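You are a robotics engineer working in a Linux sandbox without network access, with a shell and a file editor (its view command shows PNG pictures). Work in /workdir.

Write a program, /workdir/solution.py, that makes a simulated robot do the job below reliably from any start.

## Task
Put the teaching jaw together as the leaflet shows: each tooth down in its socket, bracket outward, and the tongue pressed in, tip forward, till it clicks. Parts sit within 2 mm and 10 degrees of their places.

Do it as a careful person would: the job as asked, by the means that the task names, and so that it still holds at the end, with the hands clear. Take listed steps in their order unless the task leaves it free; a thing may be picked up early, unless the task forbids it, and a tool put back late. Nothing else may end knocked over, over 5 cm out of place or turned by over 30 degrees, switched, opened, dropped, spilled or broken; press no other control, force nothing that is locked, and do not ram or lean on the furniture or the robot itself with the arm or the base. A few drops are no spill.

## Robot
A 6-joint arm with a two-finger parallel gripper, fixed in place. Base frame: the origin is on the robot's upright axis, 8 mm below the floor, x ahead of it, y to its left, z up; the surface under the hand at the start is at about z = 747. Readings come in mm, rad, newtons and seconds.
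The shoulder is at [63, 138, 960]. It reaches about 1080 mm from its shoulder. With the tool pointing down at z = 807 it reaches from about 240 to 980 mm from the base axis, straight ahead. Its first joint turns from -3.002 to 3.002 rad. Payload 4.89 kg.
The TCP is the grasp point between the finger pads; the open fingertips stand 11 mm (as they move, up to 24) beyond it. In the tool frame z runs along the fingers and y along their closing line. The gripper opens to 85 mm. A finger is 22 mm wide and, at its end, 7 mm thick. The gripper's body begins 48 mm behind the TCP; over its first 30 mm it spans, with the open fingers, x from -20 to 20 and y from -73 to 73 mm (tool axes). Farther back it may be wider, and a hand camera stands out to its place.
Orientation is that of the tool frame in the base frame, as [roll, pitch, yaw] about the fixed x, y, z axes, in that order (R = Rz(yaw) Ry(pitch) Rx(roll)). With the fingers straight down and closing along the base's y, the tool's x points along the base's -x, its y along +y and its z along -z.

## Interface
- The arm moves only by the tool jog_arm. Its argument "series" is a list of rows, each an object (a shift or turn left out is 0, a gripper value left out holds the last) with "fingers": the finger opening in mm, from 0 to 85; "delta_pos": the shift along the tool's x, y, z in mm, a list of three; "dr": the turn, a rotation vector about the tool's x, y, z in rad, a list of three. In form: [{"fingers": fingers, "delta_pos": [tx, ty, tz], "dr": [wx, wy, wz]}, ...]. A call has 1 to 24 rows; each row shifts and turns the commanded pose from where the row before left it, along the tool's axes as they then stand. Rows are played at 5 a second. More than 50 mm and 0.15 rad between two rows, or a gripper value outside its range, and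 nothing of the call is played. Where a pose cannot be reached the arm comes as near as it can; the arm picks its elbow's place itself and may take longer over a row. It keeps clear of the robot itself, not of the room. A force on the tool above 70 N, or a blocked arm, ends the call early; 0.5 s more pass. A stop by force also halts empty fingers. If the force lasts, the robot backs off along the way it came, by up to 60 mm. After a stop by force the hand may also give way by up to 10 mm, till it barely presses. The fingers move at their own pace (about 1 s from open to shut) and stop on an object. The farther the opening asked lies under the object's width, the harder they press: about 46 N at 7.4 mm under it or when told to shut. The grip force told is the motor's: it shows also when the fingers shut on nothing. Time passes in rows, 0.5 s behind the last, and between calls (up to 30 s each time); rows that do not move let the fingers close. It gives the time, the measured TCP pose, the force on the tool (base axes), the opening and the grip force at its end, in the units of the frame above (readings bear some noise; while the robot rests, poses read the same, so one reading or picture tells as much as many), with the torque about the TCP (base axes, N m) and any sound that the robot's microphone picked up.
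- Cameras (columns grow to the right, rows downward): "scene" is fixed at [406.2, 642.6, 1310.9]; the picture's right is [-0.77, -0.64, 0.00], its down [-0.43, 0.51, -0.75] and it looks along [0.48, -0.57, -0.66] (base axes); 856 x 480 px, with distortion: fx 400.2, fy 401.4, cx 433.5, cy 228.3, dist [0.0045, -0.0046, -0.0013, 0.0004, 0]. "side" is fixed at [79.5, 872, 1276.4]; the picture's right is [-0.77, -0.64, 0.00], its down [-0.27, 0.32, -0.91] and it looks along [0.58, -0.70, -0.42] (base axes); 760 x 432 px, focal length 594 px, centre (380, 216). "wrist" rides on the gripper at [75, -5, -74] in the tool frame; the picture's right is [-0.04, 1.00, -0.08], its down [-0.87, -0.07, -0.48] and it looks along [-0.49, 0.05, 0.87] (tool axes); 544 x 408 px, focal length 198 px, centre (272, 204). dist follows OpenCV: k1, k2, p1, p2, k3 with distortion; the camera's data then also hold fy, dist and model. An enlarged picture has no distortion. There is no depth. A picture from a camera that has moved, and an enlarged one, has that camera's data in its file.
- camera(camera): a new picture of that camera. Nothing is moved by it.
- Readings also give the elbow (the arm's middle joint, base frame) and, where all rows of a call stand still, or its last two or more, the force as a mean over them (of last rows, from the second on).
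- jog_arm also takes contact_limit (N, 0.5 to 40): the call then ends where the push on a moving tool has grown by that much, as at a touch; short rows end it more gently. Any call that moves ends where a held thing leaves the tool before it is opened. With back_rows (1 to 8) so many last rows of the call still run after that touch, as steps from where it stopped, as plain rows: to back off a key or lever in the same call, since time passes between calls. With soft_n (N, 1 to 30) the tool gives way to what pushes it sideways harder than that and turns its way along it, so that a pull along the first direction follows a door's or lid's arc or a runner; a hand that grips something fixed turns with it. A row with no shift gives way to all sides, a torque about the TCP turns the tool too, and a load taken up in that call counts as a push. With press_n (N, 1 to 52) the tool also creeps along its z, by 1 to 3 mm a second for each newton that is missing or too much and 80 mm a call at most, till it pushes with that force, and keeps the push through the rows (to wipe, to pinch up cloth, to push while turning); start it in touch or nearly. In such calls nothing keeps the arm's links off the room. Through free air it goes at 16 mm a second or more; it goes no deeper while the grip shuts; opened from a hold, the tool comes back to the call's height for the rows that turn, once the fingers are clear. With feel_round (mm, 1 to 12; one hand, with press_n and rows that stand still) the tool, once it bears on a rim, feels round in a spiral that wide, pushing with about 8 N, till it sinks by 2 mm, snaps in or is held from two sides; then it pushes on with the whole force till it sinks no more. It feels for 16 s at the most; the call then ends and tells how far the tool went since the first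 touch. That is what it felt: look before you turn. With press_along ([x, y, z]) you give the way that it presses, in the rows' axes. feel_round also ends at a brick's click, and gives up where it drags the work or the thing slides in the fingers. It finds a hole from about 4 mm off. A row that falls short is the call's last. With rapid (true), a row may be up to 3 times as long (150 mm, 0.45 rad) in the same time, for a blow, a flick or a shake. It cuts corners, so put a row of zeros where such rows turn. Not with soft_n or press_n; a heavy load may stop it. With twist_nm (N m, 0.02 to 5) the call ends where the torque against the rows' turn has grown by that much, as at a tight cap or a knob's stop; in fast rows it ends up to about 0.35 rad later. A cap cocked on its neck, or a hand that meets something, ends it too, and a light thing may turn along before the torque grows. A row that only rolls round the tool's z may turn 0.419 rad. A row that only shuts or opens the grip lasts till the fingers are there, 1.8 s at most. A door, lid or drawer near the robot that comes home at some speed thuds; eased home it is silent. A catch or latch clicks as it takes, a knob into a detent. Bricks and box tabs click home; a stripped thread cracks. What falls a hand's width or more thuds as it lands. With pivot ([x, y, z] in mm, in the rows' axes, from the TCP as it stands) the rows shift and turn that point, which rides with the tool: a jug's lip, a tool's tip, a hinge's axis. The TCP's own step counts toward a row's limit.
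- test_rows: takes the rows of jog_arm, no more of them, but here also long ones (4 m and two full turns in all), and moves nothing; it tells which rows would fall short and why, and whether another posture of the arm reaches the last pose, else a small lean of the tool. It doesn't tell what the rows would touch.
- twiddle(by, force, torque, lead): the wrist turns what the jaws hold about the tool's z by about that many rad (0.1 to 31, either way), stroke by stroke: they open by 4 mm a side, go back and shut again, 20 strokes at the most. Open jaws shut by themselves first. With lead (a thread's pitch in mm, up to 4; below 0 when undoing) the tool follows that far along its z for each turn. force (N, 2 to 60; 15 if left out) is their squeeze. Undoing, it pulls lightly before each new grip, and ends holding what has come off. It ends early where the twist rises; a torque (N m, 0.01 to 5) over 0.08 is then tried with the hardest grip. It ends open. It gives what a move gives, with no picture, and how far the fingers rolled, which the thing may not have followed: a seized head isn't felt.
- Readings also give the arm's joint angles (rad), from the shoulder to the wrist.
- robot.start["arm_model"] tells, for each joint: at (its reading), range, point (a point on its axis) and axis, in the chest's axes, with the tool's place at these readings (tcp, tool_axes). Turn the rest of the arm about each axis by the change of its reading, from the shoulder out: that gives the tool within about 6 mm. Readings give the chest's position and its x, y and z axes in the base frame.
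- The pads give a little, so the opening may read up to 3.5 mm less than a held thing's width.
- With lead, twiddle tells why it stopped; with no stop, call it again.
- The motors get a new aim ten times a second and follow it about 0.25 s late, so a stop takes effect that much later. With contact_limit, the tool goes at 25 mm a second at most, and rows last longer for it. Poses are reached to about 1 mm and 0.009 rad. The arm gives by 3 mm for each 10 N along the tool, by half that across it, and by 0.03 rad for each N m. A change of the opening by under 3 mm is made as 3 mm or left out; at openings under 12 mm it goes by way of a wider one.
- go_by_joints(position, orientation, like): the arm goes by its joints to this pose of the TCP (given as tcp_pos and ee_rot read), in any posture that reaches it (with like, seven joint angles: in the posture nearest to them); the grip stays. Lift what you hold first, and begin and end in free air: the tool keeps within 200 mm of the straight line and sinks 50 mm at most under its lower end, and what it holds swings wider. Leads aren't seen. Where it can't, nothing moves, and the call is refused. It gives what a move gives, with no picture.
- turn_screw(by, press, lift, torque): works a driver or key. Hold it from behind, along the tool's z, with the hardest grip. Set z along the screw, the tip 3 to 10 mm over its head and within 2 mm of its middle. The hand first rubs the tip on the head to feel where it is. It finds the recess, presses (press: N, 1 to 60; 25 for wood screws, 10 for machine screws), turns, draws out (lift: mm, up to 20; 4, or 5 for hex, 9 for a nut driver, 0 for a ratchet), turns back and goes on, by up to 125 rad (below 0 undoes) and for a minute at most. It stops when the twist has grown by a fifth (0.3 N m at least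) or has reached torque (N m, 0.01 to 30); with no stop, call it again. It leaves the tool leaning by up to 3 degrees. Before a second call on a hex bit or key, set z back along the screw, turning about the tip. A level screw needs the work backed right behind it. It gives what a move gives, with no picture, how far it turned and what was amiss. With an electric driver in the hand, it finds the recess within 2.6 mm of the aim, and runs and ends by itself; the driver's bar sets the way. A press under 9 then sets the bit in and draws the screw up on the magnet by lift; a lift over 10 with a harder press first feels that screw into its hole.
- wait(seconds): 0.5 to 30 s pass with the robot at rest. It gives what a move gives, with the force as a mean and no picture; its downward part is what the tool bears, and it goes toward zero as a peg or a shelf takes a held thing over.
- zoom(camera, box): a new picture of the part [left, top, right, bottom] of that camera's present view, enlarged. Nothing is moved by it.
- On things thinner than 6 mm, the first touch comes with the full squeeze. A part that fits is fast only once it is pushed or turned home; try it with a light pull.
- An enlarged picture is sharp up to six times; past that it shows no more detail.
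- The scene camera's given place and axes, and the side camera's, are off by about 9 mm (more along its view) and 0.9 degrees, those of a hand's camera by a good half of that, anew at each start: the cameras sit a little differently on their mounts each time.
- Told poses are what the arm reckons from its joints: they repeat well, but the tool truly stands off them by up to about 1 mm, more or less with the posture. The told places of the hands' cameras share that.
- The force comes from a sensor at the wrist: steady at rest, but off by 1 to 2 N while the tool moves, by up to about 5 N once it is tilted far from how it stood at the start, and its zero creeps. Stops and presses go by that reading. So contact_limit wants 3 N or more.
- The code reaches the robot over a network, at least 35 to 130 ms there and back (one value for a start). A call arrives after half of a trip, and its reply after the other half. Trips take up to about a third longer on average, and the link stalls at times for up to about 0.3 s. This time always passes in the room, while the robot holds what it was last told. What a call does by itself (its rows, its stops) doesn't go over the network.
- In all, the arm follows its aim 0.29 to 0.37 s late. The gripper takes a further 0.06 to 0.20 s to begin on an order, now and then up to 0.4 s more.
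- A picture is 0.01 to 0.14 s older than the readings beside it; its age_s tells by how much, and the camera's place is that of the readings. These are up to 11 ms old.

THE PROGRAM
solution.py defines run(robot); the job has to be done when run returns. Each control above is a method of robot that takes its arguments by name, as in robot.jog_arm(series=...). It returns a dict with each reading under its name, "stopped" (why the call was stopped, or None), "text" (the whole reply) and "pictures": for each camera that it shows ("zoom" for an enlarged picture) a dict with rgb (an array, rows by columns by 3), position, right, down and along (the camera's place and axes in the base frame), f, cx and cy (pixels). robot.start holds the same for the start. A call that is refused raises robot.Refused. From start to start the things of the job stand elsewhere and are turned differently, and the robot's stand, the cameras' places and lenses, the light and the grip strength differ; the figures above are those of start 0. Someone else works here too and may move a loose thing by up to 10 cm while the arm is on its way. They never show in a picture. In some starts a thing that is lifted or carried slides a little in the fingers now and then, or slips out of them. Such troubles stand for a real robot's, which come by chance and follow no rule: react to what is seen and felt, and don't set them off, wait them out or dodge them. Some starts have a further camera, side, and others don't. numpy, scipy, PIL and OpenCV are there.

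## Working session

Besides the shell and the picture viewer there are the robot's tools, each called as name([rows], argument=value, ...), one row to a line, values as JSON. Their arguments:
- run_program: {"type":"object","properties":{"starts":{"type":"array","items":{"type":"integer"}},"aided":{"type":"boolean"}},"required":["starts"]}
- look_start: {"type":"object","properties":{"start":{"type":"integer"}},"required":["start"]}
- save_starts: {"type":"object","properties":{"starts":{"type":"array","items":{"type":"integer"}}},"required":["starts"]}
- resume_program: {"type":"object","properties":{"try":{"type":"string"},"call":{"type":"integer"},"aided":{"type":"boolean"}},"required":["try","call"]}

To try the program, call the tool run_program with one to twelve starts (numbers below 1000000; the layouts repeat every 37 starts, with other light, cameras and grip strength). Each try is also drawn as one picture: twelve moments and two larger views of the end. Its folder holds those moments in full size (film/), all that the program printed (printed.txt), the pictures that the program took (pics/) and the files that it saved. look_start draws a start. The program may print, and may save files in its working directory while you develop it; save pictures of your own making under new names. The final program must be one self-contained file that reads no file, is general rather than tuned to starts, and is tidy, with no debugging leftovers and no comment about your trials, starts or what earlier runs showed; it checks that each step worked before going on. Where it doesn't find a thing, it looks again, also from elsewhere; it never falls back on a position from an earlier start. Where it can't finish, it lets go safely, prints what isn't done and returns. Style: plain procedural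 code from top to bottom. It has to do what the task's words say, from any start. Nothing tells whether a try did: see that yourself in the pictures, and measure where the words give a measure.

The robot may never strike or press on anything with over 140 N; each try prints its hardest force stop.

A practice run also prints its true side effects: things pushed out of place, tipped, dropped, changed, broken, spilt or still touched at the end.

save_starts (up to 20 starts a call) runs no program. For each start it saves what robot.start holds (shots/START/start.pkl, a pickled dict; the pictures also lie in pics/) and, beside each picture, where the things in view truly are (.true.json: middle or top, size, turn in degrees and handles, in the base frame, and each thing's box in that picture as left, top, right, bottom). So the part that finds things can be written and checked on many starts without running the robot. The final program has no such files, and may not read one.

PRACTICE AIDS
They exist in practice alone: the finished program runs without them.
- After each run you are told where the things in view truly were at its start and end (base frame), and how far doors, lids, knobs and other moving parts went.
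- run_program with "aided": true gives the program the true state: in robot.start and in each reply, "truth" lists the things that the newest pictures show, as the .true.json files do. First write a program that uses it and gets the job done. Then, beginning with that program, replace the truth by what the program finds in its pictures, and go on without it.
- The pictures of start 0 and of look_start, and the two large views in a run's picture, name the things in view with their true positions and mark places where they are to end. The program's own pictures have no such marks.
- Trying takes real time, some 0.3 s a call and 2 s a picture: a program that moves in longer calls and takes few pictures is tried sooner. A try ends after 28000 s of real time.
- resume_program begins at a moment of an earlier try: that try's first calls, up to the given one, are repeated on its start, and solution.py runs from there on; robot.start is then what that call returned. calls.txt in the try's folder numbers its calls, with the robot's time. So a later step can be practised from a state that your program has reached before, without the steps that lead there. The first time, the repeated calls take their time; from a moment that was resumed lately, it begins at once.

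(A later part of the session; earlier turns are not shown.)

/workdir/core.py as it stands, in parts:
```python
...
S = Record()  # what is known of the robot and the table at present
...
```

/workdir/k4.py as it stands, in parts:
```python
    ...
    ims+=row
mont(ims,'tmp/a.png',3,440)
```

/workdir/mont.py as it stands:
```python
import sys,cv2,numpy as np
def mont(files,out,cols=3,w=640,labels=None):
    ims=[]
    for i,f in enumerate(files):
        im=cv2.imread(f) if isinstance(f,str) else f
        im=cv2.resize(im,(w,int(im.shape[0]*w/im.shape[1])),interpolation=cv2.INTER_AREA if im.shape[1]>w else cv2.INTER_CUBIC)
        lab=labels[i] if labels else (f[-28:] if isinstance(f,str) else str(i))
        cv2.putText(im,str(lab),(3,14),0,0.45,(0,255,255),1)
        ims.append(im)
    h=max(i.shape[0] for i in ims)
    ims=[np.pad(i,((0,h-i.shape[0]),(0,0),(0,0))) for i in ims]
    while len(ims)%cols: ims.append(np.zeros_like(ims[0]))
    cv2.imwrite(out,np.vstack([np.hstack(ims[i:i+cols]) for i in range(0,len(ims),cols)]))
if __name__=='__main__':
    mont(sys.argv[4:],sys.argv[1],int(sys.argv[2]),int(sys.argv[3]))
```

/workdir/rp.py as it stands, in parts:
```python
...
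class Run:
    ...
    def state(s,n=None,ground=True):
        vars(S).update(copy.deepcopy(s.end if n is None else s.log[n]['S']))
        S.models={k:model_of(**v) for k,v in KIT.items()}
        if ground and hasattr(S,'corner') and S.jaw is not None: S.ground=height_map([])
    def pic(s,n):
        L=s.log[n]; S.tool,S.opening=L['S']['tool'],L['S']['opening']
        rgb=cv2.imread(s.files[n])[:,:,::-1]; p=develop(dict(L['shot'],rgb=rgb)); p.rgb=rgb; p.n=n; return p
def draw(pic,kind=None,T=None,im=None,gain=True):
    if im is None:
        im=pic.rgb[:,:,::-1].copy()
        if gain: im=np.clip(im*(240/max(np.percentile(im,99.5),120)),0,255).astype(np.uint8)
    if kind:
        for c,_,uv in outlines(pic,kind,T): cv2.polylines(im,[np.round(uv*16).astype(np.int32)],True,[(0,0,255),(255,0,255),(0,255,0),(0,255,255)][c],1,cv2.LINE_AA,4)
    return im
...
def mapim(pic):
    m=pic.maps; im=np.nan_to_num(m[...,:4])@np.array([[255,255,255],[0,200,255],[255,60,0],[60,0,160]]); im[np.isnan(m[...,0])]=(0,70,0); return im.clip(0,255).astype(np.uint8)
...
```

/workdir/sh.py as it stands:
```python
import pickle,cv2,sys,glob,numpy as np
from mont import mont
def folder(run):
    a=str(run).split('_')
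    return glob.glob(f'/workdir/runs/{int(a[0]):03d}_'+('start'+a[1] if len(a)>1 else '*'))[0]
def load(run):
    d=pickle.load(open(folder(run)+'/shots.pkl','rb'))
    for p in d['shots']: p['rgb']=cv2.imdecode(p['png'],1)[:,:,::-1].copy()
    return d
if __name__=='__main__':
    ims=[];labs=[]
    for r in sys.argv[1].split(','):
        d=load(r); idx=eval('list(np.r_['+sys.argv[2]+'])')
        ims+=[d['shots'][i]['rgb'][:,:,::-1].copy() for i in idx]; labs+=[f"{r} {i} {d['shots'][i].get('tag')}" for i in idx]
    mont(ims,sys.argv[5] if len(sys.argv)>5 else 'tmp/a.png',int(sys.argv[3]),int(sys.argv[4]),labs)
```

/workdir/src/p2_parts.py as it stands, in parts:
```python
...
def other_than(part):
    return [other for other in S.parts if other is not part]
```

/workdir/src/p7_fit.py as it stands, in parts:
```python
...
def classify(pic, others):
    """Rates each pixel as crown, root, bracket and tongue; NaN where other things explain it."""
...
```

run_program(starts=[0,12,21], aided=true)

```text
start 0: the program ran to its end; ended at 2187 s after 1046 calls; force stops 0; side effects: none; picture: runs/017_start0/film.png
truly, at the start (base frame, mm): teaching jaw middle [699.0, 219.0, 773.0], turned -95.0 degrees; incisor middle [590.0, 390.0, 753.0], turned -133.0 degrees; incisor middle [724.0, 573.0, 753.0], turned 113.0 degrees; incisor middle [553.0, 95.0, 753.0], turned -109.0 degrees; incisor middle [750.0, 30.0, 784.0], turned 94.0 degrees; canine tooth middle [779.0, 472.0, 788.0], turned 117.0 degrees; canine tooth middle [705.0, -45.0, 787.0], turned 112.0 degrees; premolar middle [719.0, 474.0, 782.0], turned 88.0 degrees; premolar middle [545.0, 23.0, 756.0], turned 38.0 degrees; premolar middle [777.0, 410.0, 782.0], turned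 -86.0 degrees; premolar middle [863.0, 132.0, 756.0], turned 125.0 degrees; large molar middle [659.0, 476.0, 782.0], turned 88.0 degrees; large molar middle [764.0, -31.0, 783.0], turned 112.0 degrees; small molar middle [691.0, 16.0, 781.0], turned 103.0 degrees; small molar middle [717.0, 412.0, 781.0], turned -88.0 degrees; model tongue middle [826.0, -21.0, 790.0], turned 13.0 degrees
truly, at the end (base frame, mm): teaching jaw middle [699.0, 219.0, 773.0], turned -95.0 degrees; incisor middle [505.0, 287.0, 754.0], turned -41.0 degrees; incisor middle [636.0, 197.0, 800.0], turned -63.0 degrees; incisor middle [591.0, 217.0, 754.0], turned 91.0 degrees; incisor middle [750.0, 30.0, 784.0], turned 98.0 degrees; canine tooth middle [656.0, 267.0, 803.0], turned -144.0 degrees; canine tooth middle [648.0, 179.0, 803.0], turned -50.0 degrees; premolar middle [699.0, 287.0, 799.0], turned -165.0 degrees; premolar middle [667.0, 164.0, 799.0], turned -32.0 degrees; premolar middle [687.0, 152.0, 799.0], turned -25.0 degrees; premolar middle [677.0, 279.0, 799.0], turned -155.0 degrees; large molar middle [730.0, 293.0, 798.0], turned -173.0 degrees; large molar middle [716.0, 141.0, 798.0], turned -16.0 degrees; small molar middle [751.0, 134.0, 798.0], turned -8.0 degrees; small molar middle [764.0, 294.0, 798.0], turned 179.0 degrees; model tongue middle [826.0, -21.0, 790.0], turned 13.0 degrees
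Looking again, since a premolar has turned in the fingers.
Looking again, since a premolar has turned in the fingers.
Looking again, since a premolar has turned in the fingers.
Looking again, since a premolar has turned in the fingers.
Looking again, since a incisor has turned in the fingers.
Looking again, since a incisor has turned in the fingers.
Looking again, since a incisor has turned in the fingers.
Looking again, since stopped in row 10: the held thing left the tool; the commanded pose is now the measured one.
Looking again, since a incisor has turned in the fingers.
Looking again, since stopped in row 4: the held thing left the tool; the commanded pose is now the measured one.
Looking again, since a incisor has turned in the fingers.
Looking again, since stopped in row 5: the held thing left the tool; the commanded pose is now the measured one.
Looking again, since a incisor has turned in the fingers.
Looking again, since stopped in row 5: the held thing left the tool; the commanded pose is now the measured one.
Looking again, since a incisor has turned in the fingers.
Looking again, since the fingers missed a incisor.
Looking again, since a incisor has turned in the fingers.
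Not in place: incisor, incisor, incisor, tongue

start 12: the program ran to its end; ended at 2028 s after 947 calls; force stops 0; side effects: none; picture: runs/017_start12/film.png
truly, at the start (base frame, mm): teaching jaw middle [770.0, 234.0, 766.0], turned -96.0 degrees; incisor middle [597.0, 413.0, 746.0], turned -115.0 degrees; incisor middle [808.0, 591.0, 746.0], turned 1.0 degrees; incisor middle [587.0, 110.0, 746.0], turned 168.0 degrees; incisor middle [796.0, 1.0, 777.0], turned -117.0 degrees; canine tooth middle [800.0, 501.0, 779.0], turned 108.0 degrees; canine tooth middle [711.0, -14.0, 779.0], turned 54.0 degrees; premolar middle [743.0, 483.0, 777.0], turned 89.0 degrees; premolar middle [663.0, -66.0, 748.0], turned 170.0 degrees; premolar middle [819.0, 442.0, 775.0], turned 112.0 degrees; premolar middle [787.0, 94.0, 748.0], turned -50.0 degrees; large molar middle [580.0, 340.0, 766.0], turned 67.0 degrees; large molar middle [760.0, -49.0, 774.0], turned 54.0 degrees; small molar middle [748.0, 36.0, 774.0], turned -36.0 degrees; small molar middle [762.0, 424.0, 774.0], turned -162.0 degrees; model tongue middle [808.0, -90.0, 783.0], turned -36.0 degrees
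truly, at the end (base frame, mm): teaching jaw middle [770.0, 234.0, 766.0], turned -96.0 degrees; incisor middle [597.0, 413.0, 746.0], turned -114.0 degrees; incisor middle [808.0, 591.0, 746.0], turned 1.0 degrees; incisor middle [587.0, 110.0, 746.0], turned 168.0 degrees; incisor middle [796.0, 1.0, 776.0], turned -121.0 degrees; canine tooth middle [800.0, 501.0, 779.0], turned 108.0 degrees; canine tooth middle [711.0, -14.0, 779.0], turned 54.0 degrees; premolar middle [743.0, 483.0, 778.0], turned 91.0 degrees; premolar middle [553.0, 217.0, 748.0], turned 85.0 degrees; premolar middle [819.0, 442.0, 775.0], turned 112.0 degrees; premolar middle [608.0, 307.0, 748.0], turned 84.0 degrees; large molar middle [786.0, 156.0, 791.0], turned -18.0 degrees; large molar middle [802.0, 308.0, 790.0], turned -174.0 degrees; small molar middle [821.0, 148.0, 790.0], turned -9.0 degrees; small molar middle [836.0, 308.0, 790.0], turned 177.0 degrees; model tongue middle [808.0, -90.0, 783.0], turned -36.0 degrees
Looking again, since a large molar has turned in the fingers.
Looking again, since a large molar has turned in the fingers.
Looking again, since a large molar has turned in the fingers.
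Looking again, since stopped in row 7: the held thing left the tool; the commanded pose is now the measured one.
Looking again, since a premolar has turned in the fingers.
Looking again, since a premolar has turned in the fingers.
Looking again, since a premolar has turned in the fingers.
Looking again, since a premolar has turned in the fingers.
Looking again, since a premolar has turned in the fingers.
Looking again, since a premolar has turned in the fingers.
Looking again, since a premolar has turned in the fingers.
Looking again, since a premolar has turned in the fingers.
Looking again, since a premolar has turned in the fingers.
Looking again, since a premolar has turned in the fingers.
Looking again, since a premolar has turned in the fingers.
Looking again, since a premolar has turned in the fingers.
Looking again, since a premolar has turned in the fingers.
Not in place: incisor, incisor, incisor, incisor, canine, canine, premolar, premolar, premolar, premolar, tongue

start 21: the program ran to its end; ended at 2680 s after 1449 calls; force stops 0; side effects: none; picture: runs/017_start21/film.png
truly, at the start (base frame, mm): teaching jaw middle [680.0, 313.0, 774.0], turned -90.0 degrees; incisor middle [530.0, 469.0, 754.0], turned 76.0 degrees; incisor middle [754.0, 645.0, 754.0], turned 61.0 degrees; incisor middle [563.0, 213.0, 754.0], turned -105.0 degrees; incisor middle [739.0, 97.0, 784.0], turned 88.0 degrees; canine tooth middle [756.0, 562.0, 788.0], turned -58.0 degrees; canine tooth middle [680.0, 37.0, 787.0], turned 89.0 degrees; premolar middle [698.0, 556.0, 783.0], turned 104.0 degrees; premolar middle [626.0, 174.0, 757.0], turned 83.0 degrees; premolar middle [762.0, 502.0, 783.0], turned 96.0 degrees; premolar middle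 [853.0, 92.0, 757.0], turned 62.0 degrees; large molar middle [549.0, 385.0, 774.0], turned 23.0 degrees; large molar middle [739.0, 37.0, 783.0], turned 112.0 degrees; small molar middle [681.0, 98.0, 782.0], turned -2.0 degrees; small molar middle [704.0, 496.0, 782.0], turned -174.0 degrees; model tongue middle [800.0, 32.0, 791.0], turned 179.0 degrees
truly, at the end (base frame, mm): teaching jaw middle [680.0, 313.0, 774.0], turned -90.0 degrees; incisor middle [530.0, 469.0, 754.0], turned 76.0 degrees; incisor middle [754.0, 645.0, 754.0], turned 61.0 degrees; incisor middle [563.0, 213.0, 754.0], turned -105.0 degrees; incisor middle [739.0, 97.0, 784.0], turned 88.0 degrees; canine tooth middle [756.0, 562.0, 788.0], turned -57.0 degrees; canine tooth middle [680.0, 37.0, 787.0], turned 89.0 degrees; premolar middle [698.0, 556.0, 783.0], turned 101.0 degrees; premolar middle [626.0, 174.0, 757.0], turned 83.0 degrees; premolar middle [762.0, 502.0, 783.0], turned 96.0 degrees; premolar middle [853.0, 92.0, 757.0], turned 62.0 degrees; large molar middle [497.0, 346.0, 773.0], turned -109.0 degrees; large molar middle [703.0, 238.0, 798.0], turned -11.0 degrees; small molar middle [737.0, 234.0, 798.0], turned -4.0 degrees; small molar middle [737.0, 392.0, 798.0], turned -176.0 degrees; model tongue middle [800.0, 32.0, 791.0], turned 179.0 degrees
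Looking again, since the fingers missed a large molar.
Looking again, since no large molar is where the hand can take it.
Looking again, since no large molar is where the hand can take it.
Looking again, since no large molar is where the hand can take it.
Looking again, since no large molar is where the hand can take it.
Looking again, since no large molar is where the hand can take it.
Looking again, since no large molar is where the hand can take it.
Looking again, since no large molar is where the hand can take it.
Looking again, since no large molar is where the hand can take it.
Looking again, since no large molar is where the hand can take it.
Looking again, since no large molar is where the hand can take it.
Looking again, since no large molar is where the hand can take it.
Looking again, since no large molar is where the hand can take it.
Looking again, since no large molar is where the hand can take it.
Looking again, since no large molar is where the hand can take it.
Looking again, since no large molar is where the hand can take it.
Looking again, since no large molar is where the hand can take it.
Not in place: incisor, incisor, incisor, incisor, canine, canine, premolar, premolar, premolar, premolar, large molar, tongue
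```

```bash
cd /workdir && grep -v ident runs/017_start0/dlog.txt | cut -c1-190 | head -90; grep -v ident runs/017_start21/dlog.txt | cut -c1-190 | sed -n 12,30p
```

```text
survey c17 #7 lack [0, 0, 0, 0, 0, 0] racks 2 9.5s
best_grasp c119 #58 small molar [691.1  16.5 793.3] tilt 4: cost 0.2 lean 0 w 29.2 +14 y[0. 1. 0.] z[-0.1  0.  -1. ] at [-0.6 -0.7  1.9] 1.5s
glance c121 #58  0.93 [ 0.3 -0.1  0. ] 0deg | was  d[0.8 1.5 0.2] tilt 3/0 yaw 0 | now  d[1.1 1.4 0.2] tilt 3/0 yaw 0 | open 43.2 0.0s
glance c129 #60 held 0.42 [ 3.  -2.4  2.3] 0deg | was  d[ 0.2 -0.  -2.2] tilt 0/9 yaw 4 | now  d[ 3.2 -2.4  0.1] tilt 0/9 yaw 3 | open 27.3 0.0s
glance c131 #61 held 0.46 [-0.1 -0.5 -0. ] 1deg | was  d[ 3.6 -3.2 -0.1] tilt 0/9 yaw 3 | now  d[ 3.7 -3.7 -0.1] tilt 1/9 yaw 3 | open 27.3 0.0s
lower c134 #62 short 19.9 F[0.1 0.3 0.8] 0.0s
glance c139 #63 held 0.46 [0.1 0.1 0.1] 1deg | was  d[ 3.2 -3.5 -0.5] tilt 0/10 yaw 4 | now  d[ 3.2 -3.4 -0.4] tilt 0/10 yaw 3 | open 27.3 0.0s
lower c142 #64 short 20.2 F[0.  0.6 0.2] 0.0s
glance c147 #65 held 0.45 [ 0.1 -0.2  0.1] 1deg | was  d[ 3.3 -3.1 -0.4] tilt 0/9 yaw 3 | now  d[ 3.7 -3.4 -0.3] tilt 1/9 yaw 3 | open 27.3 0.0s
lower c150 #66 short 2.0 F[ 5.4 -3.   3. ] 0.0s
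insert c126 #59 seat 12 lean 6 rel [ 5.5 -2.1  7. ] 1deg 1.4s
inspect c153 #66 miss 0.5 score 0.82 [ 0.3 -0.3 -0.3] 2deg | seen  d[-0.2 -0.6 -0.2] tilt 1/1 yaw 0 | seat  d[-0.1 -0.4  0.2] tilt 0/1 yaw 0 0.1s
best_grasp c157 #68 small molar [716.6 412.3 793.1] tilt 2: cost 0.2 lean 0 w 29.2 +14 y[-0.  1.  0.] z[ 0.  0. -1.] at [ 0.3 -0.8  2.2] 1.3s
glance c158 #68  0.92 [ 0.1 -0.3  0. ] 1deg | was  d[-1.3  0.8 -0. ] tilt 2/0 yaw 0 | now  d[-1.3  0.6  0. ] tilt 2/0 yaw 0 | open 43.5 0.0s
glance c167 #70 held 0.53 [ 0.2  0.9 -0.2] 2deg | was  d[0.3 0.5 0.1] tilt 0/3 yaw 0 | now  d[ 0.3  1.1 -0.1] tilt 1/3 yaw 0 | open 27.5 0.0s
insert c163 #69 seat 13 lean 2 rel [-0.1  0.6  4.9] 0deg 0.4s
inspect c173 #71 miss 1.1 score 0.72 [ 0.1 -1.  -0.4] 2deg | seen  d[ 0.   0.4 -0.3] tilt 1/0 yaw 0 | seat  d[-0.2  1.7  0.2] tilt 0/0 yaw 0 0.1s
best_grasp c177 #73 large molar [763.9 -30.6 794.9] tilt 2: cost 1.7 lean 11 w 33.1 +8 y[-0.  1.  0.] z[-0.2  0.  -1. ] at [ 1.8 -0.6  9.7] 1.6s
glance c178 #73  0.93 [0.3 0.2 0. ] 1deg | was  d[ 1.   0.6 -0.1] tilt 2/0 yaw 1 | now  d[ 1.2  0.7 -0.1] tilt 1/0 yaw 0 | open 40.9 0.0s
glance c186 #75 held 0.54 [-0.  -0.8  0. ] 3deg | was  d[ 0.   0.1 -0.2] tilt 0/3 yaw 1 | now  d[-0.2 -0.3 -0.2] tilt 2/3 yaw 0 | open 31.3 0.0s
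insert c183 #74 seat 10 lean 8 rel [-0.3  0.5  5.7] 0deg 0.5s
inspect c192 #76 miss 0.5 score 0.83 [-0.5 -0.1 -0.2] 1deg | seen  d[-0.5 -0.4  0.4] tilt 0/0 yaw 0 | seat  d[-0.  -0.2  0.6] tilt 0/0 yaw 0 0.1s
best_grasp c196 #78 large molar [658.4 476.3 793.7] tilt 3: cost 0.2 lean 0 w 33.1 +14 y[-0. -1. -0.] z[-0.1  0.  -1. ] at [-0.5 -0.6  2.1] 1.2s
glance c197 #78  0.92 [0.1 0.1 0.1] 0deg | was  d[ 0.2  1.  -0.3] tilt 3/0 yaw 0 | now  d[ 0.4  1.  -0.3] tilt 3/0 yaw 0 | open 47.6 0.0s
glance c205 #80 held 0.63 [0.7 0.4 0.7] 2deg | was  d[-1.7 -0.   0.7] tilt 0/4 yaw 1 | now  d[-0.7  0.6  1.4] tilt 2/4 yaw 0 | open 31.6 0.0s
insert c202 #79 seat 11 lean 2 rel [-0.2  0.4  4.7] 0deg 0.4s
inspect c211 #81 miss 0.7 score 0.79 [ 0.4 -0.4 -0.3] 2deg | seen  d[-0.   0.6  0.3] tilt 2/0 yaw 0 | seat  d[0.  1.  0.6] tilt 0/0 yaw 0 0.1s
best_grasp c215 #83 premolar [549.4  34.2 758.2] tilt 80: cost 4.2 lean 22 w 26.3 +14 y[-0.1  1.  -0. ] z[ 0.8  0.1 -0.5] at [-0.  -0.8  2.1] 2.1s
glance c216 #83  0.80 [0. 0. 0.] 0deg | was  d[-0.   0.1  0.1] tilt 79/80  | now  d[0.  0.1 0.2] tilt 80/80  | open 40.9 0.0s
lower c217 #84 short -1.3 F[ 1.7  1.2 -0.9] 0.0s
glance c224 #85 held 0.17 [-0.1 -0.5 -0.8] 1deg | was  d[-0.4  0.5  0.9] tilt 0/1 yaw 1 | now  d[-0.4  0.2  0.1] tilt 1/1 yaw 1 | open 24.4 0.0s
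  ! insert c221 #84 a premolar has turned in the fingers
lay_down c226 #86 done 0.7s
survey c248 #94 lack [0, 0, 0, 0, 0, 0] racks 2 1.5s
best_grasp c260 #100 premolar [852.8 137.6 757.9] tilt 80: cost 3.3 lean 22 w 26.3 +14 y[-0.1  1.   0. ] z[ 0.8  0.1 -0.5] at [ 4.8 -0.4  8.4] 1.3s
glance c262 #100  0.81 [-0.4 -0.   0. ] 0deg | was  d[ 0.7  0.7 -0.1] tilt 80/80  | now  d[ 0.3  0.7 -0. ] tilt 80/80  | open 40.0 0.0s
glance c271 #102 held 0.04 [-0.3 -0.4  0.4] 1deg | was  d[-0.4  0.4 -0.1] tilt 0/1 yaw 1 | now  d[-0.6  0.1  0.4] tilt 0/1 yaw 1 | open 24.4 0.0s
  ! insert c267 #101 a premolar has turned in the fingers
lower c276 #104 short 1.1 F[-0.7  0.   0.9] 0.0s
lay_down c273 #103 done 0.7s
survey c291 #109 lack [0, 0, 0, 0, 0, 0] racks 2 1.7s
best_grasp c303 #115 premolar [502.5 206.9 758.1] tilt 80: cost 2.7 lean 54 w 26.5 +14 y[-0.1  1.   0. ] z[ 0.4  0.  -0.9] at [ 0.2 -0.8  6.2] 1.9s
glance c304 #115  0.80 [-0.3  0.2  0. ] 0deg | was  d[0.8 0.3 0.1] tilt 80/80  | now  d[0.4 0.5 0.1] tilt 80/80  | open 41.2 0.0s
glance c312 #117 held 0.14 [-0.3 -0.1 -0.6] 1deg | was  d[ 0.5 -0.2  0. ] tilt 0/2 yaw -1 | now  d[ 0.1 -0.3 -0.6] tilt 0/2 yaw -1 | open 24.4 0.0s
  ! insert c309 #116 a premolar has turned in the fingers
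  ! lay_down c314 #118 stopped in row 17: the held thing left the tool; the commanded pose is now the measured one
survey c322 #121 lack [0, 0, 0, 0, 0, 0] racks 2 3.1s
best_grasp c347 #133 premolar [550.9 290.8 758. ] tilt 80: cost 2.8 lean 33 w 26.3 +14 y[-0.1  1.   0. ] z[ 0.7  0.1 -0.7] at [ 3.  -0.5  7.6] 2.0s
glance c348 #133  0.81 [0.1 0.1 0. ] 0deg | was  d[-1.   0.2  0. ] tilt 80/80  | now  d[-1.   0.2  0.1] tilt 80/80  | open 40.3 0.0s
glance c356 #135 held 0.00 [0. 0. 0.] 0deg | was  d[-0.5  0.6  0.7] tilt 0/1 yaw 0 | now  d[-0.5  0.6  0.7] tilt 0/1 yaw 0 | open 24.4 0.0s
  ! insert c353 #134 a premolar has turned in the fingers
lay_down c358 #136 done 0.8s
survey c376 #142 lack [0, 0, 0, 0, 0, 0] racks 2 1.7s
best_grasp c388 #148 premolar [582.7 129.1 758.1] tilt 80: cost 4.0 lean 22 w 26.3 +14 y[ 0.1 -1.  -0. ] z[ 0.8  0.1 -0.5] at [ 1.2 -0.6  9. ] 2.0s
glance c390 #148  0.85 [0.2 0.2 0. ] 0deg | was  d[-0.6 -0.3  0.1] tilt 80/80  | now  d[-0.4 -0.1  0.2] tilt 80/80  | open 40.9 0.0s
glance c398 #150 held 0.56 [ 1.5 -1.3  0.8] 2deg | was  d[-0.9  1.  -0.6] tilt 0/1 yaw 1 | now  d[ 0.3 -0.2  0.2] tilt 1/1 yaw 2 | open 24.4 0.0s
insert c395 #149 seat 6 lean 60 rel [-0.2 -0.4  4.1] 0deg 0.5s
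inspect c404 #151 miss 0.3 score 0.77 [-0.1 -0.3 -0.1] 4deg | seen  d[0.6 0.2 0.1] tilt 2/0 yaw 0 | seat  d[0.2 0.1 0.3] tilt 0/0 yaw -2 0.2s
best_grasp c408 #153 premolar [512.4 237.2 758. ] tilt 80: cost 2.6 lean 54 w 26.4 +14 y[-0.1  1.  -0. ] z[ 0.4  0.  -0.9] at [ 0.2 -0.8  6.2] 1.8s
glance c409 #153  0.80 [-0.4  0.3  0. ] 0deg | was  d[ 0.9 -0.4  0. ] tilt 80/80  | now  d[ 0.4 -0.1  0. ] tilt 80/80  | open 40.9 0.0s
glance c418 #155 held 0.48 [-1.1  0.1  2.1] 6deg | was  d[ 0.   0.4 -0.2] tilt 0/1 yaw 0 | now  d[0. 1. 2.] tilt 5/1 yaw 0 | open 24.4 0.0s
lower c421 #156 short 1.6 F[3.9 2.3 0.7] 0.0s
insert c414 #154 seat 7 lean 31 rel [0.6 0.8 6.5] 1deg 0.5s
inspect c424 #156 miss 0.3 score 0.80 [ 0.2 -0.1  0. ] 2deg | seen  d[0.1 0.3 0.3] tilt 2/0 yaw 0 | seat  d[-0.2  0.8  0.3] tilt 0/0 yaw 0 0.1s
best_grasp c428 #158 premolar [776.4 410.3 794.9] tilt 1: cost 1.1 lean 0 w 26.0 +14 y[-0. -1.  0.] z[ 0. -0. -1.] at [ 0.1 -0.6  5. ] 1.4s
glance c430 #158  0.91 [ 0.3 -0.1  0. ] 1deg | was  d[-1.2  0.4  0.8] tilt 0/0 yaw 0 | now  d[-0.9  0.3  0.8] tilt 0/0 yaw 0 | open 40.0 0.0s
glance c438 #160 held 0.66 [ 0.2 -0.5 -0.3] 1deg | was  d[0.3 0.4 0.3] tilt 0/1 yaw 0 | now  d[ 0.7 -0.2  0. ] tilt 1/1 yaw 0 | open 24.9 0.0s
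insert c435 #159 seat 8 lean 0 rel [-0.2 -0.6  5.5] 1deg 0.4s
inspect c444 #161 miss 0.5 score 0.81 [-0.4  0.3  0. ] 3deg | seen  d[0.  0.7 0.3] tilt 2/0 yaw 1 | seat  d[ 0.2 -0.   0.3] tilt 0/0 yaw 0 0.1s
best_grasp c448 #163 premolar [718.6 474.3 794.6] tilt 1: cost 1.3 lean 11 w 25.5 +14 y[-0. -1.  0.] z[-0.2 -0.  -1. ] at [-1.3 -0.9 13.9] 1.6s
glance c450 #163  0.91 [-0.3 -0.2  0. ] 1deg | was  d[0.1 0.3 0.5] tilt 0/0 yaw 2 | now  d[-0.1  0.2  0.5] tilt 0/0 yaw 1 | open 39.1 0.0s
glance c458 #165 held 0.36 [0.1 0.4 0.2] 2deg | was  d[-0.2 -0.2 -0.8] tilt 0/1 yaw 2 | now  d[-0.5 -0.  -0.6] tilt 1/1 yaw 2 | open 23.5 0.0s
insert c455 #164 seat 9 lean 12 rel [-0.6  0.8  4.5] 0deg 0.5s
inspect c464 #166 miss 0.4 score 0.80 [ 0.4 -0.1 -0.1] 2deg | seen  d[0.1 0.7 0.1] tilt 1/0 yaw 0 | seat  d[-0.5  1.1  0.3] tilt 0/0 yaw 0 0.2s
best_grasp c468 #168 canine [705.5 -44.2 799.5] tilt 1: cost 1.3 lean 0 w 24.2 +14 y[ 0. -1.  0.] z[-0. -0. -1.] at [-3.1 -0.9  8.1] 1.7s
glance c469 #168  0.89 [-0.1  0.1  0. ] 0deg | was  d[0.  0.3 0.6] tilt 1/0 yaw 2 | now  d[0.  0.3 0.6] tilt 0/0 yaw 3 | open 38.0 0.0s
glance c478 #170 held 0.63 [ 0.1 -0.7 -0.5] 2deg | was  d[ 0.2 -0.1  1.6] tilt 0/2 yaw 6 | now  d[-0.  -0.7  1.1] tilt 1/2 yaw 5 | open 22.3 0.0s
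insert c474 #169 seat 4 lean 1 rel [0.3 0.  5.8] 1deg 0.5s
inspect c484 #171 miss 0.8 score 0.75 [0.5 0.4 0.5] 4deg | seen  d[0.7 0.1 0.6] tilt 4/0 yaw 1 | seat  d[-0.4 -0.7  0.2] tilt 0/0 yaw 2 0.1s
best_grasp c488 #173 canine [778.5 472.5 799.6] tilt 1: cost 1.1 lean 0 w 24.1 +14 y[0. 1. 0.] z[-0.  0. -1.] at [ 2.9 -0.8  8. ] 1.3s
glance c489 #173  0.90 [-0.1  0.5  0. ] 2deg | was  d[ 0.2  1.  -1.3] tilt 0/1 yaw 0 | now  d[ 0.2  1.3 -1.2] tilt 0/1 yaw 1 | open 38.0 0.0s
glance c498 #175 held 0.68 [ 0.9  0.4 -0.7] 6deg | was  d[-0.8 -0.1 -0.2] tilt 0/2 yaw 0 | now  d[-1.1 -0.3 -0.9] tilt 5/2 yaw 1 | open 22.9 0.0s
insert c494 #174 seat 5 lean 7 rel [-1.7 -0.3  5.4] 0deg 0.5s
inspect c504 #176 miss 0.8 score 0.75 [ 0.5 -0.5  0.4] 4deg | seen  d[ 0.5 -0.1  0.6] tilt 4/0 yaw 0 | seat  d[-0.7  0.9  0.2] tilt 0/0 yaw 1 0.2s
best_grasp c508 #178 incisor [579.2 385.2 755.1] tilt 83: cost 3.4 lean 54 w 20.3 +14 y[0.1 1.  0.2] z[ 0.5  0.1 -0.9] at [-4.2  0.2  4.6] 1.4s
glance c511 #178  0.77 [-0.1 -0.1  0. ] 0deg | was  d[-0.3  0.7  0.6] tilt 82/83  | now  d[-0.4  0.6  0.7] tilt 83/83  | open 33.9 0.0s
glance c520 #180 held 0.34 [-0.7 -0.1  0.1] 0deg | was  d[-0.1  0.7  0.1] tilt 0/0 yaw 0 | now  d[-0.7  0.6  0.2] tilt 0/0 yaw 0 | open 18.3 0.0s
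  ! insert c516 #179 a incisor has turned in the fingers
lay_down c522 #181 done 0.8s
survey c545 #189 lack [0, 0, 0, 0, 0, 0] racks 2 1.4s
inspect c155 #66 miss 0.5 score 0.85 [-0.3 -0.1 -0.3] 3deg | seen  d[-0.4  0.1 -0.9] tilt 3/0 yaw 0 | seat  d[ 0.6  0.3 -0.6] tilt 0/0 yaw -1 0.1s
best_grasp c159 #68 large molar [549.3 385.1 785.2] tilt 1: cost 0.2 lean 0 w 32.3 +14 y[-0.  1.  0.] z[ 0.  0. -1.] at [ 0.1 -0.5  1.3] 1.8s
glance c160 #68  0.91 [-0.1 -0.3  0. ] 1deg | was  d[ 0.6 -0.8 -0.4] tilt 1/0 yaw 0 | now  d[ 0.6 -1.  -0.4] tilt 1/0 yaw 0 | open 46.4 0.0s
  ! pick c159 #68 the fingers missed a large molar
survey c175 #73 lack [0, 1, 0, 0, 0, 0] racks 2 7.0s
survey c200 #85 lack [0, 1, 0, 0, 0, 0] racks 2 4.2s
survey c218 #94 lack [0, 1, 0, 0, 0, 0] racks 2 4.6s
best_grasp c243 #106 large molar [738.7  36.3 794.4] tilt 2: cost 0.6 lean 0 w 32.1 +14 y[-0.  1.  0.] z[ 0.  0. -1.] at [ 7.3 -0.7  2.6] 1.4s
glance c245 #106  0.93 [-0.4  0.4  0.1] 2deg | was  d[ 1.5  0.3 -1.3] tilt 1/0 yaw 1 | now  d[ 1.1  0.7 -1.3] tilt 2/0 yaw 0 | open 46.4 0.0s
glance c253 #108 held 0.62 [ 0.2  0.8 -0.3] 3deg | was  d[-0.2 -0.1 -1.5] tilt 0/4 yaw 3 | now  d[-0.2  0.4 -1.8] tilt 2/4 yaw 1 | open 30.4 0.0s
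insert c250 #107 seat 11 lean 1 rel [-0.1  0.7  4.3] 0deg 0.4s
inspect c259 #109 miss 0.3 score 0.86 [ 0.   0.2 -0.2] 2deg | seen  d[ 0.3  1.  -0.3] tilt 1/2 yaw 0 | seat  d[ 0.3  1.1 -0.1] tilt 0/2 yaw 0 0.1s
survey c269 #113 lack [0, 1, 0, 0, 0, 0] racks 2 7.2s
survey c301 #128 lack [0, 1, 0, 0, 0, 0] racks 2 4.1s
survey c319 #137 lack [0, 1, 0, 0, 0, 0] racks 2 4.6s
inspect c337 #146 miss 0.9 score 0.86 [0.  0.9 0. ] 2deg | seen  d[ 0.3  1.  -0.1] tilt 1/2 yaw 0 | seat  d[ 0.4  0.4 -0.1] tilt 0/2 yaw 0 0.2s
survey c347 #150 lack [0, 1, 0, 0, 0, 0] racks 2 5.3s
survey c371 #162 lack [0, 1, 0, 0, 0, 0] racks 2 4.9s
survey c395 #174 lack [0, 1, 0, 0, 0, 0] racks 2 4.6s
```

```bash
cd /workdir && cat > k6.py <<'E'
from rp import *
# usage: k6.py run n n n ... : picture with held/busy part and class map
ims=[];R=Run(sys.argv[1]); ns=list(map(int,sys.argv[2:]))
for i in range(0,len(ns),4):
    row=[]
    for n in ns[i:i+4]:
        R.state(n); p=R.pic(n); part=S.held or S.busy; classify(p,other_than(part)); im=draw(p,part and part.kind,part and part.T)
        cv2.putText(im,'#%d'%n,(60,40),0,1.2,(0,255,255),2); ims.append(im); row.append(mapim(p))
    ims+=[0*im]*(-len(ims)%4)+row
mont(ims,'tmp/a.png',4,400)
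E
python3 k6.py 17_0 60 70 85 102 117 135 155 180
```

```text
(no output)
```

View /workdir/tmp/a.png

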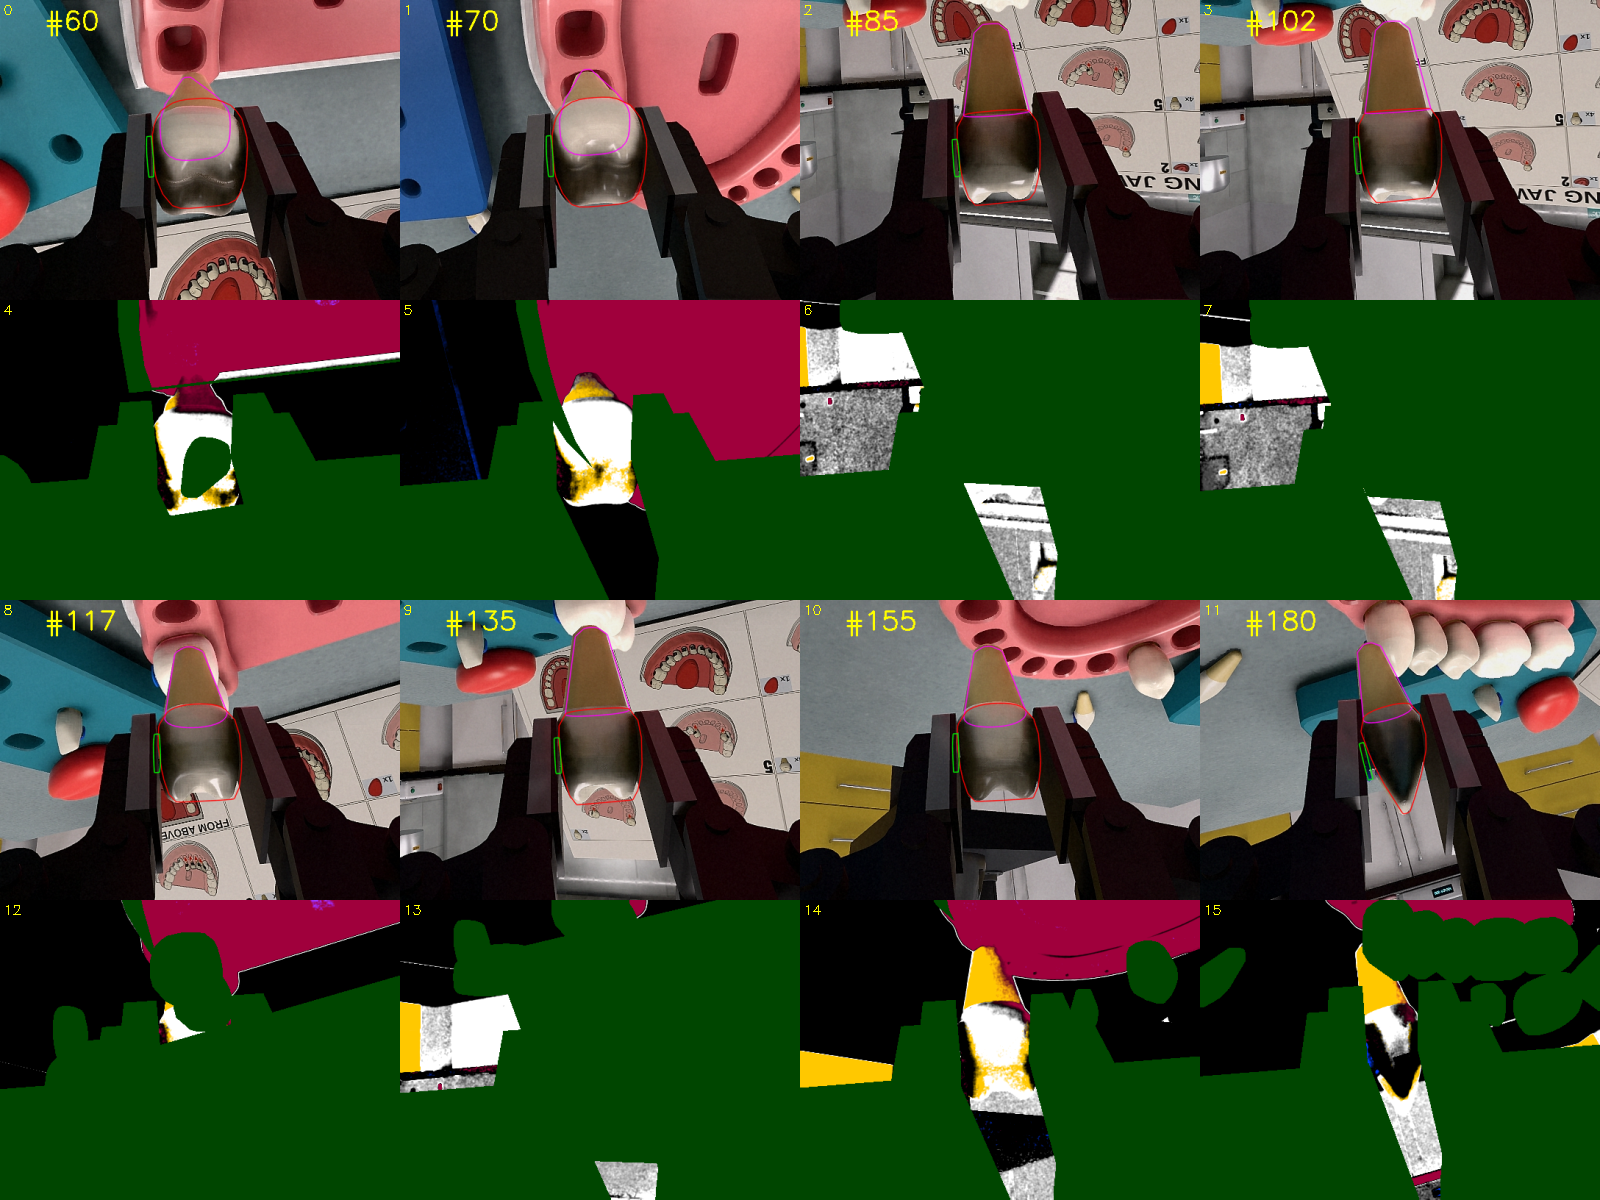

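```bash
cd /workdir && cat > k4.py <<'E'
from rp import *
ims=[]
for r,n in (('17_0',60),('17_21',108),('17_12',None),('17_0',85)):
    R=Run(r)
    if n is None: n=[k for k,L in enumerate(R.log) if 'check_hold' in L['who']][3]
    R.state(n); p=R.pic(n); h=p.hue-S.white; H,W=p.light.shape; c=lambda a:a[:H*3//4,W//4:W*3//4]
    g=lambda a:cv2.cvtColor(np.clip(128+250*a,0,255).astype(np.uint8),8)
    ims+=[c(draw(p)),c(g(h[...,0])),c(g(h[...,1]))]
mont(ims,'tmp/a.png',6,270)
E
python3 k4.py; cat runs/017_start*/dlog.txt | grep "glance.*held" | sed 's/.*| was//; s/| now.*//' | awk '{print}' | tr '\n' ';' | cut -c1-3500
```

```text
  d[ 0.2 -0.  -2.2] tilt 0/9 yaw 4 ;  d[ 3.6 -3.2 -0.1] tilt 0/9 yaw 3 ;  d[ 3.2 -3.5 -0.5] tilt 0/10 yaw 4 ;  d[ 3.3 -3.1 -0.4] tilt 0/9 yaw 3 ;  d[0.3 0.5 0.1] tilt 0/3 yaw 0 ;  d[ 0.   0.1 -0.2] tilt 0/3 yaw 1 ;  d[-1.7 -0.   0.7] tilt 0/4 yaw 1 ;  d[-0.4  0.5  0.9] tilt 0/1 yaw 1 ;  d[-0.4  0.4 -0.1] tilt 0/1 yaw 1 ;  d[ 0.5 -0.2  0. ] tilt 0/2 yaw -1 ;  d[-0.5  0.6  0.7] tilt 0/1 yaw 0 ;  d[-0.9  1.  -0.6] tilt 0/1 yaw 1 ;  d[ 0.   0.4 -0.2] tilt 0/1 yaw 0 ;  d[0.3 0.4 0.3] tilt 0/1 yaw 0 ;  d[-0.2 -0.2 -0.8] tilt 0/1 yaw 2 ;  d[ 0.2 -0.1  1.6] tilt 0/2 yaw 6 ;  d[-0.8 -0.1 -0.2] tilt 0/2 yaw 0 ;  d[-0.1  0.7  0.1] tilt 0/0 yaw 0 ;  d[0.1 0.3 0.8] tilt 0/1 yaw 0 ;  d[ 0.2  0.  -0.1] tilt 0/0 yaw 0 ;  d[-0.2 -0.2  0.3] tilt 0/1 yaw 0 ;  d[ 0.1 -0.6 -0.5] tilt 0/1 yaw 0 ;  d[-0.7  0.4  0.5] tilt 0/1 yaw 0 ;  d[-0.9  0.7  1.1] tilt 0/4 yaw -1 ;  d[-0.1  0.4 -0.6] tilt 0/1 yaw 0 ;  d[-0.5 -0.3  0.2] tilt 0/0 yaw 0 ;  d[-1.1  0.3 -0. ] tilt 0/1 yaw 0 ;  d[ 1.5 -0.9  0.2] tilt 0/7 yaw 0 ;  d[ 0.6 -0.8  0.6] tilt 0/1 yaw 0 ;  d[0.5 0.2 0.7] tilt 0/3 yaw 0 ;  d[-0.3  0.3  0.7] tilt 0/1 yaw 0 ;  d[-0.   0.3  0.8] tilt 0/1 yaw 0 ;  d[-0.7  1.2  1.1]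 tilt 0/1 yaw -2 ;  d[-0.6  0.8 -0.3] tilt 0/1 yaw 0 ;  d[ 0.5 -0.6  0.2] tilt 0/0 yaw 0 ;  d[-0.1 -0.3 -0.5] tilt 0/1 yaw 0 ;  d[-0.1 -0.   0.4] tilt 0/1 yaw 0 ;  d[-0.4  0.2 -0.2] tilt 0/2 yaw 3 ;  d[-1.7  0.4 -0.1] tilt 0/3 yaw 3 ;  d[-0.1 -0.2  0.2] tilt 0/2 yaw 0 ;  d[-0.  -0.5 -0.3] tilt 0/0 yaw 0 ;  d[-0.5  0.2 -0.3] tilt 0/2 yaw 3 ;  d[-0.7 -0.5  0.2] tilt 0/2 yaw 0 ;  d[-0.2  0.5 -0.8] tilt 0/0 yaw 0 ;  d[ 0.2 -0.1 -0.1] tilt 0/0 yaw 0 ;  d[-1.1 -0.4  0.2] tilt 0/2 yaw 4 ;  d[ 1.1 -0.3 -0.4] tilt 0/3 yaw 0 ;  d[ 1.  -0.8 -1. ] tilt 0/3 yaw 0 ;  d[-0.2 -0.1 -1.5] tilt 0/4 yaw 3 ;  d[ 1.  -0.5 -0.5] tilt 0/5 yaw 0 ;  d[ 1.3 -1.1  0.6] tilt 0/3 yaw 0 ;  d[ 0.1 -0.8 -0.1] tilt 0/5 yaw 0 ;  d[-0.4 -0.3  1. ] tilt 0/6 yaw 0 ;  d[-1.5 -0.6 -0.2] tilt 0/6 yaw 0 ;
```

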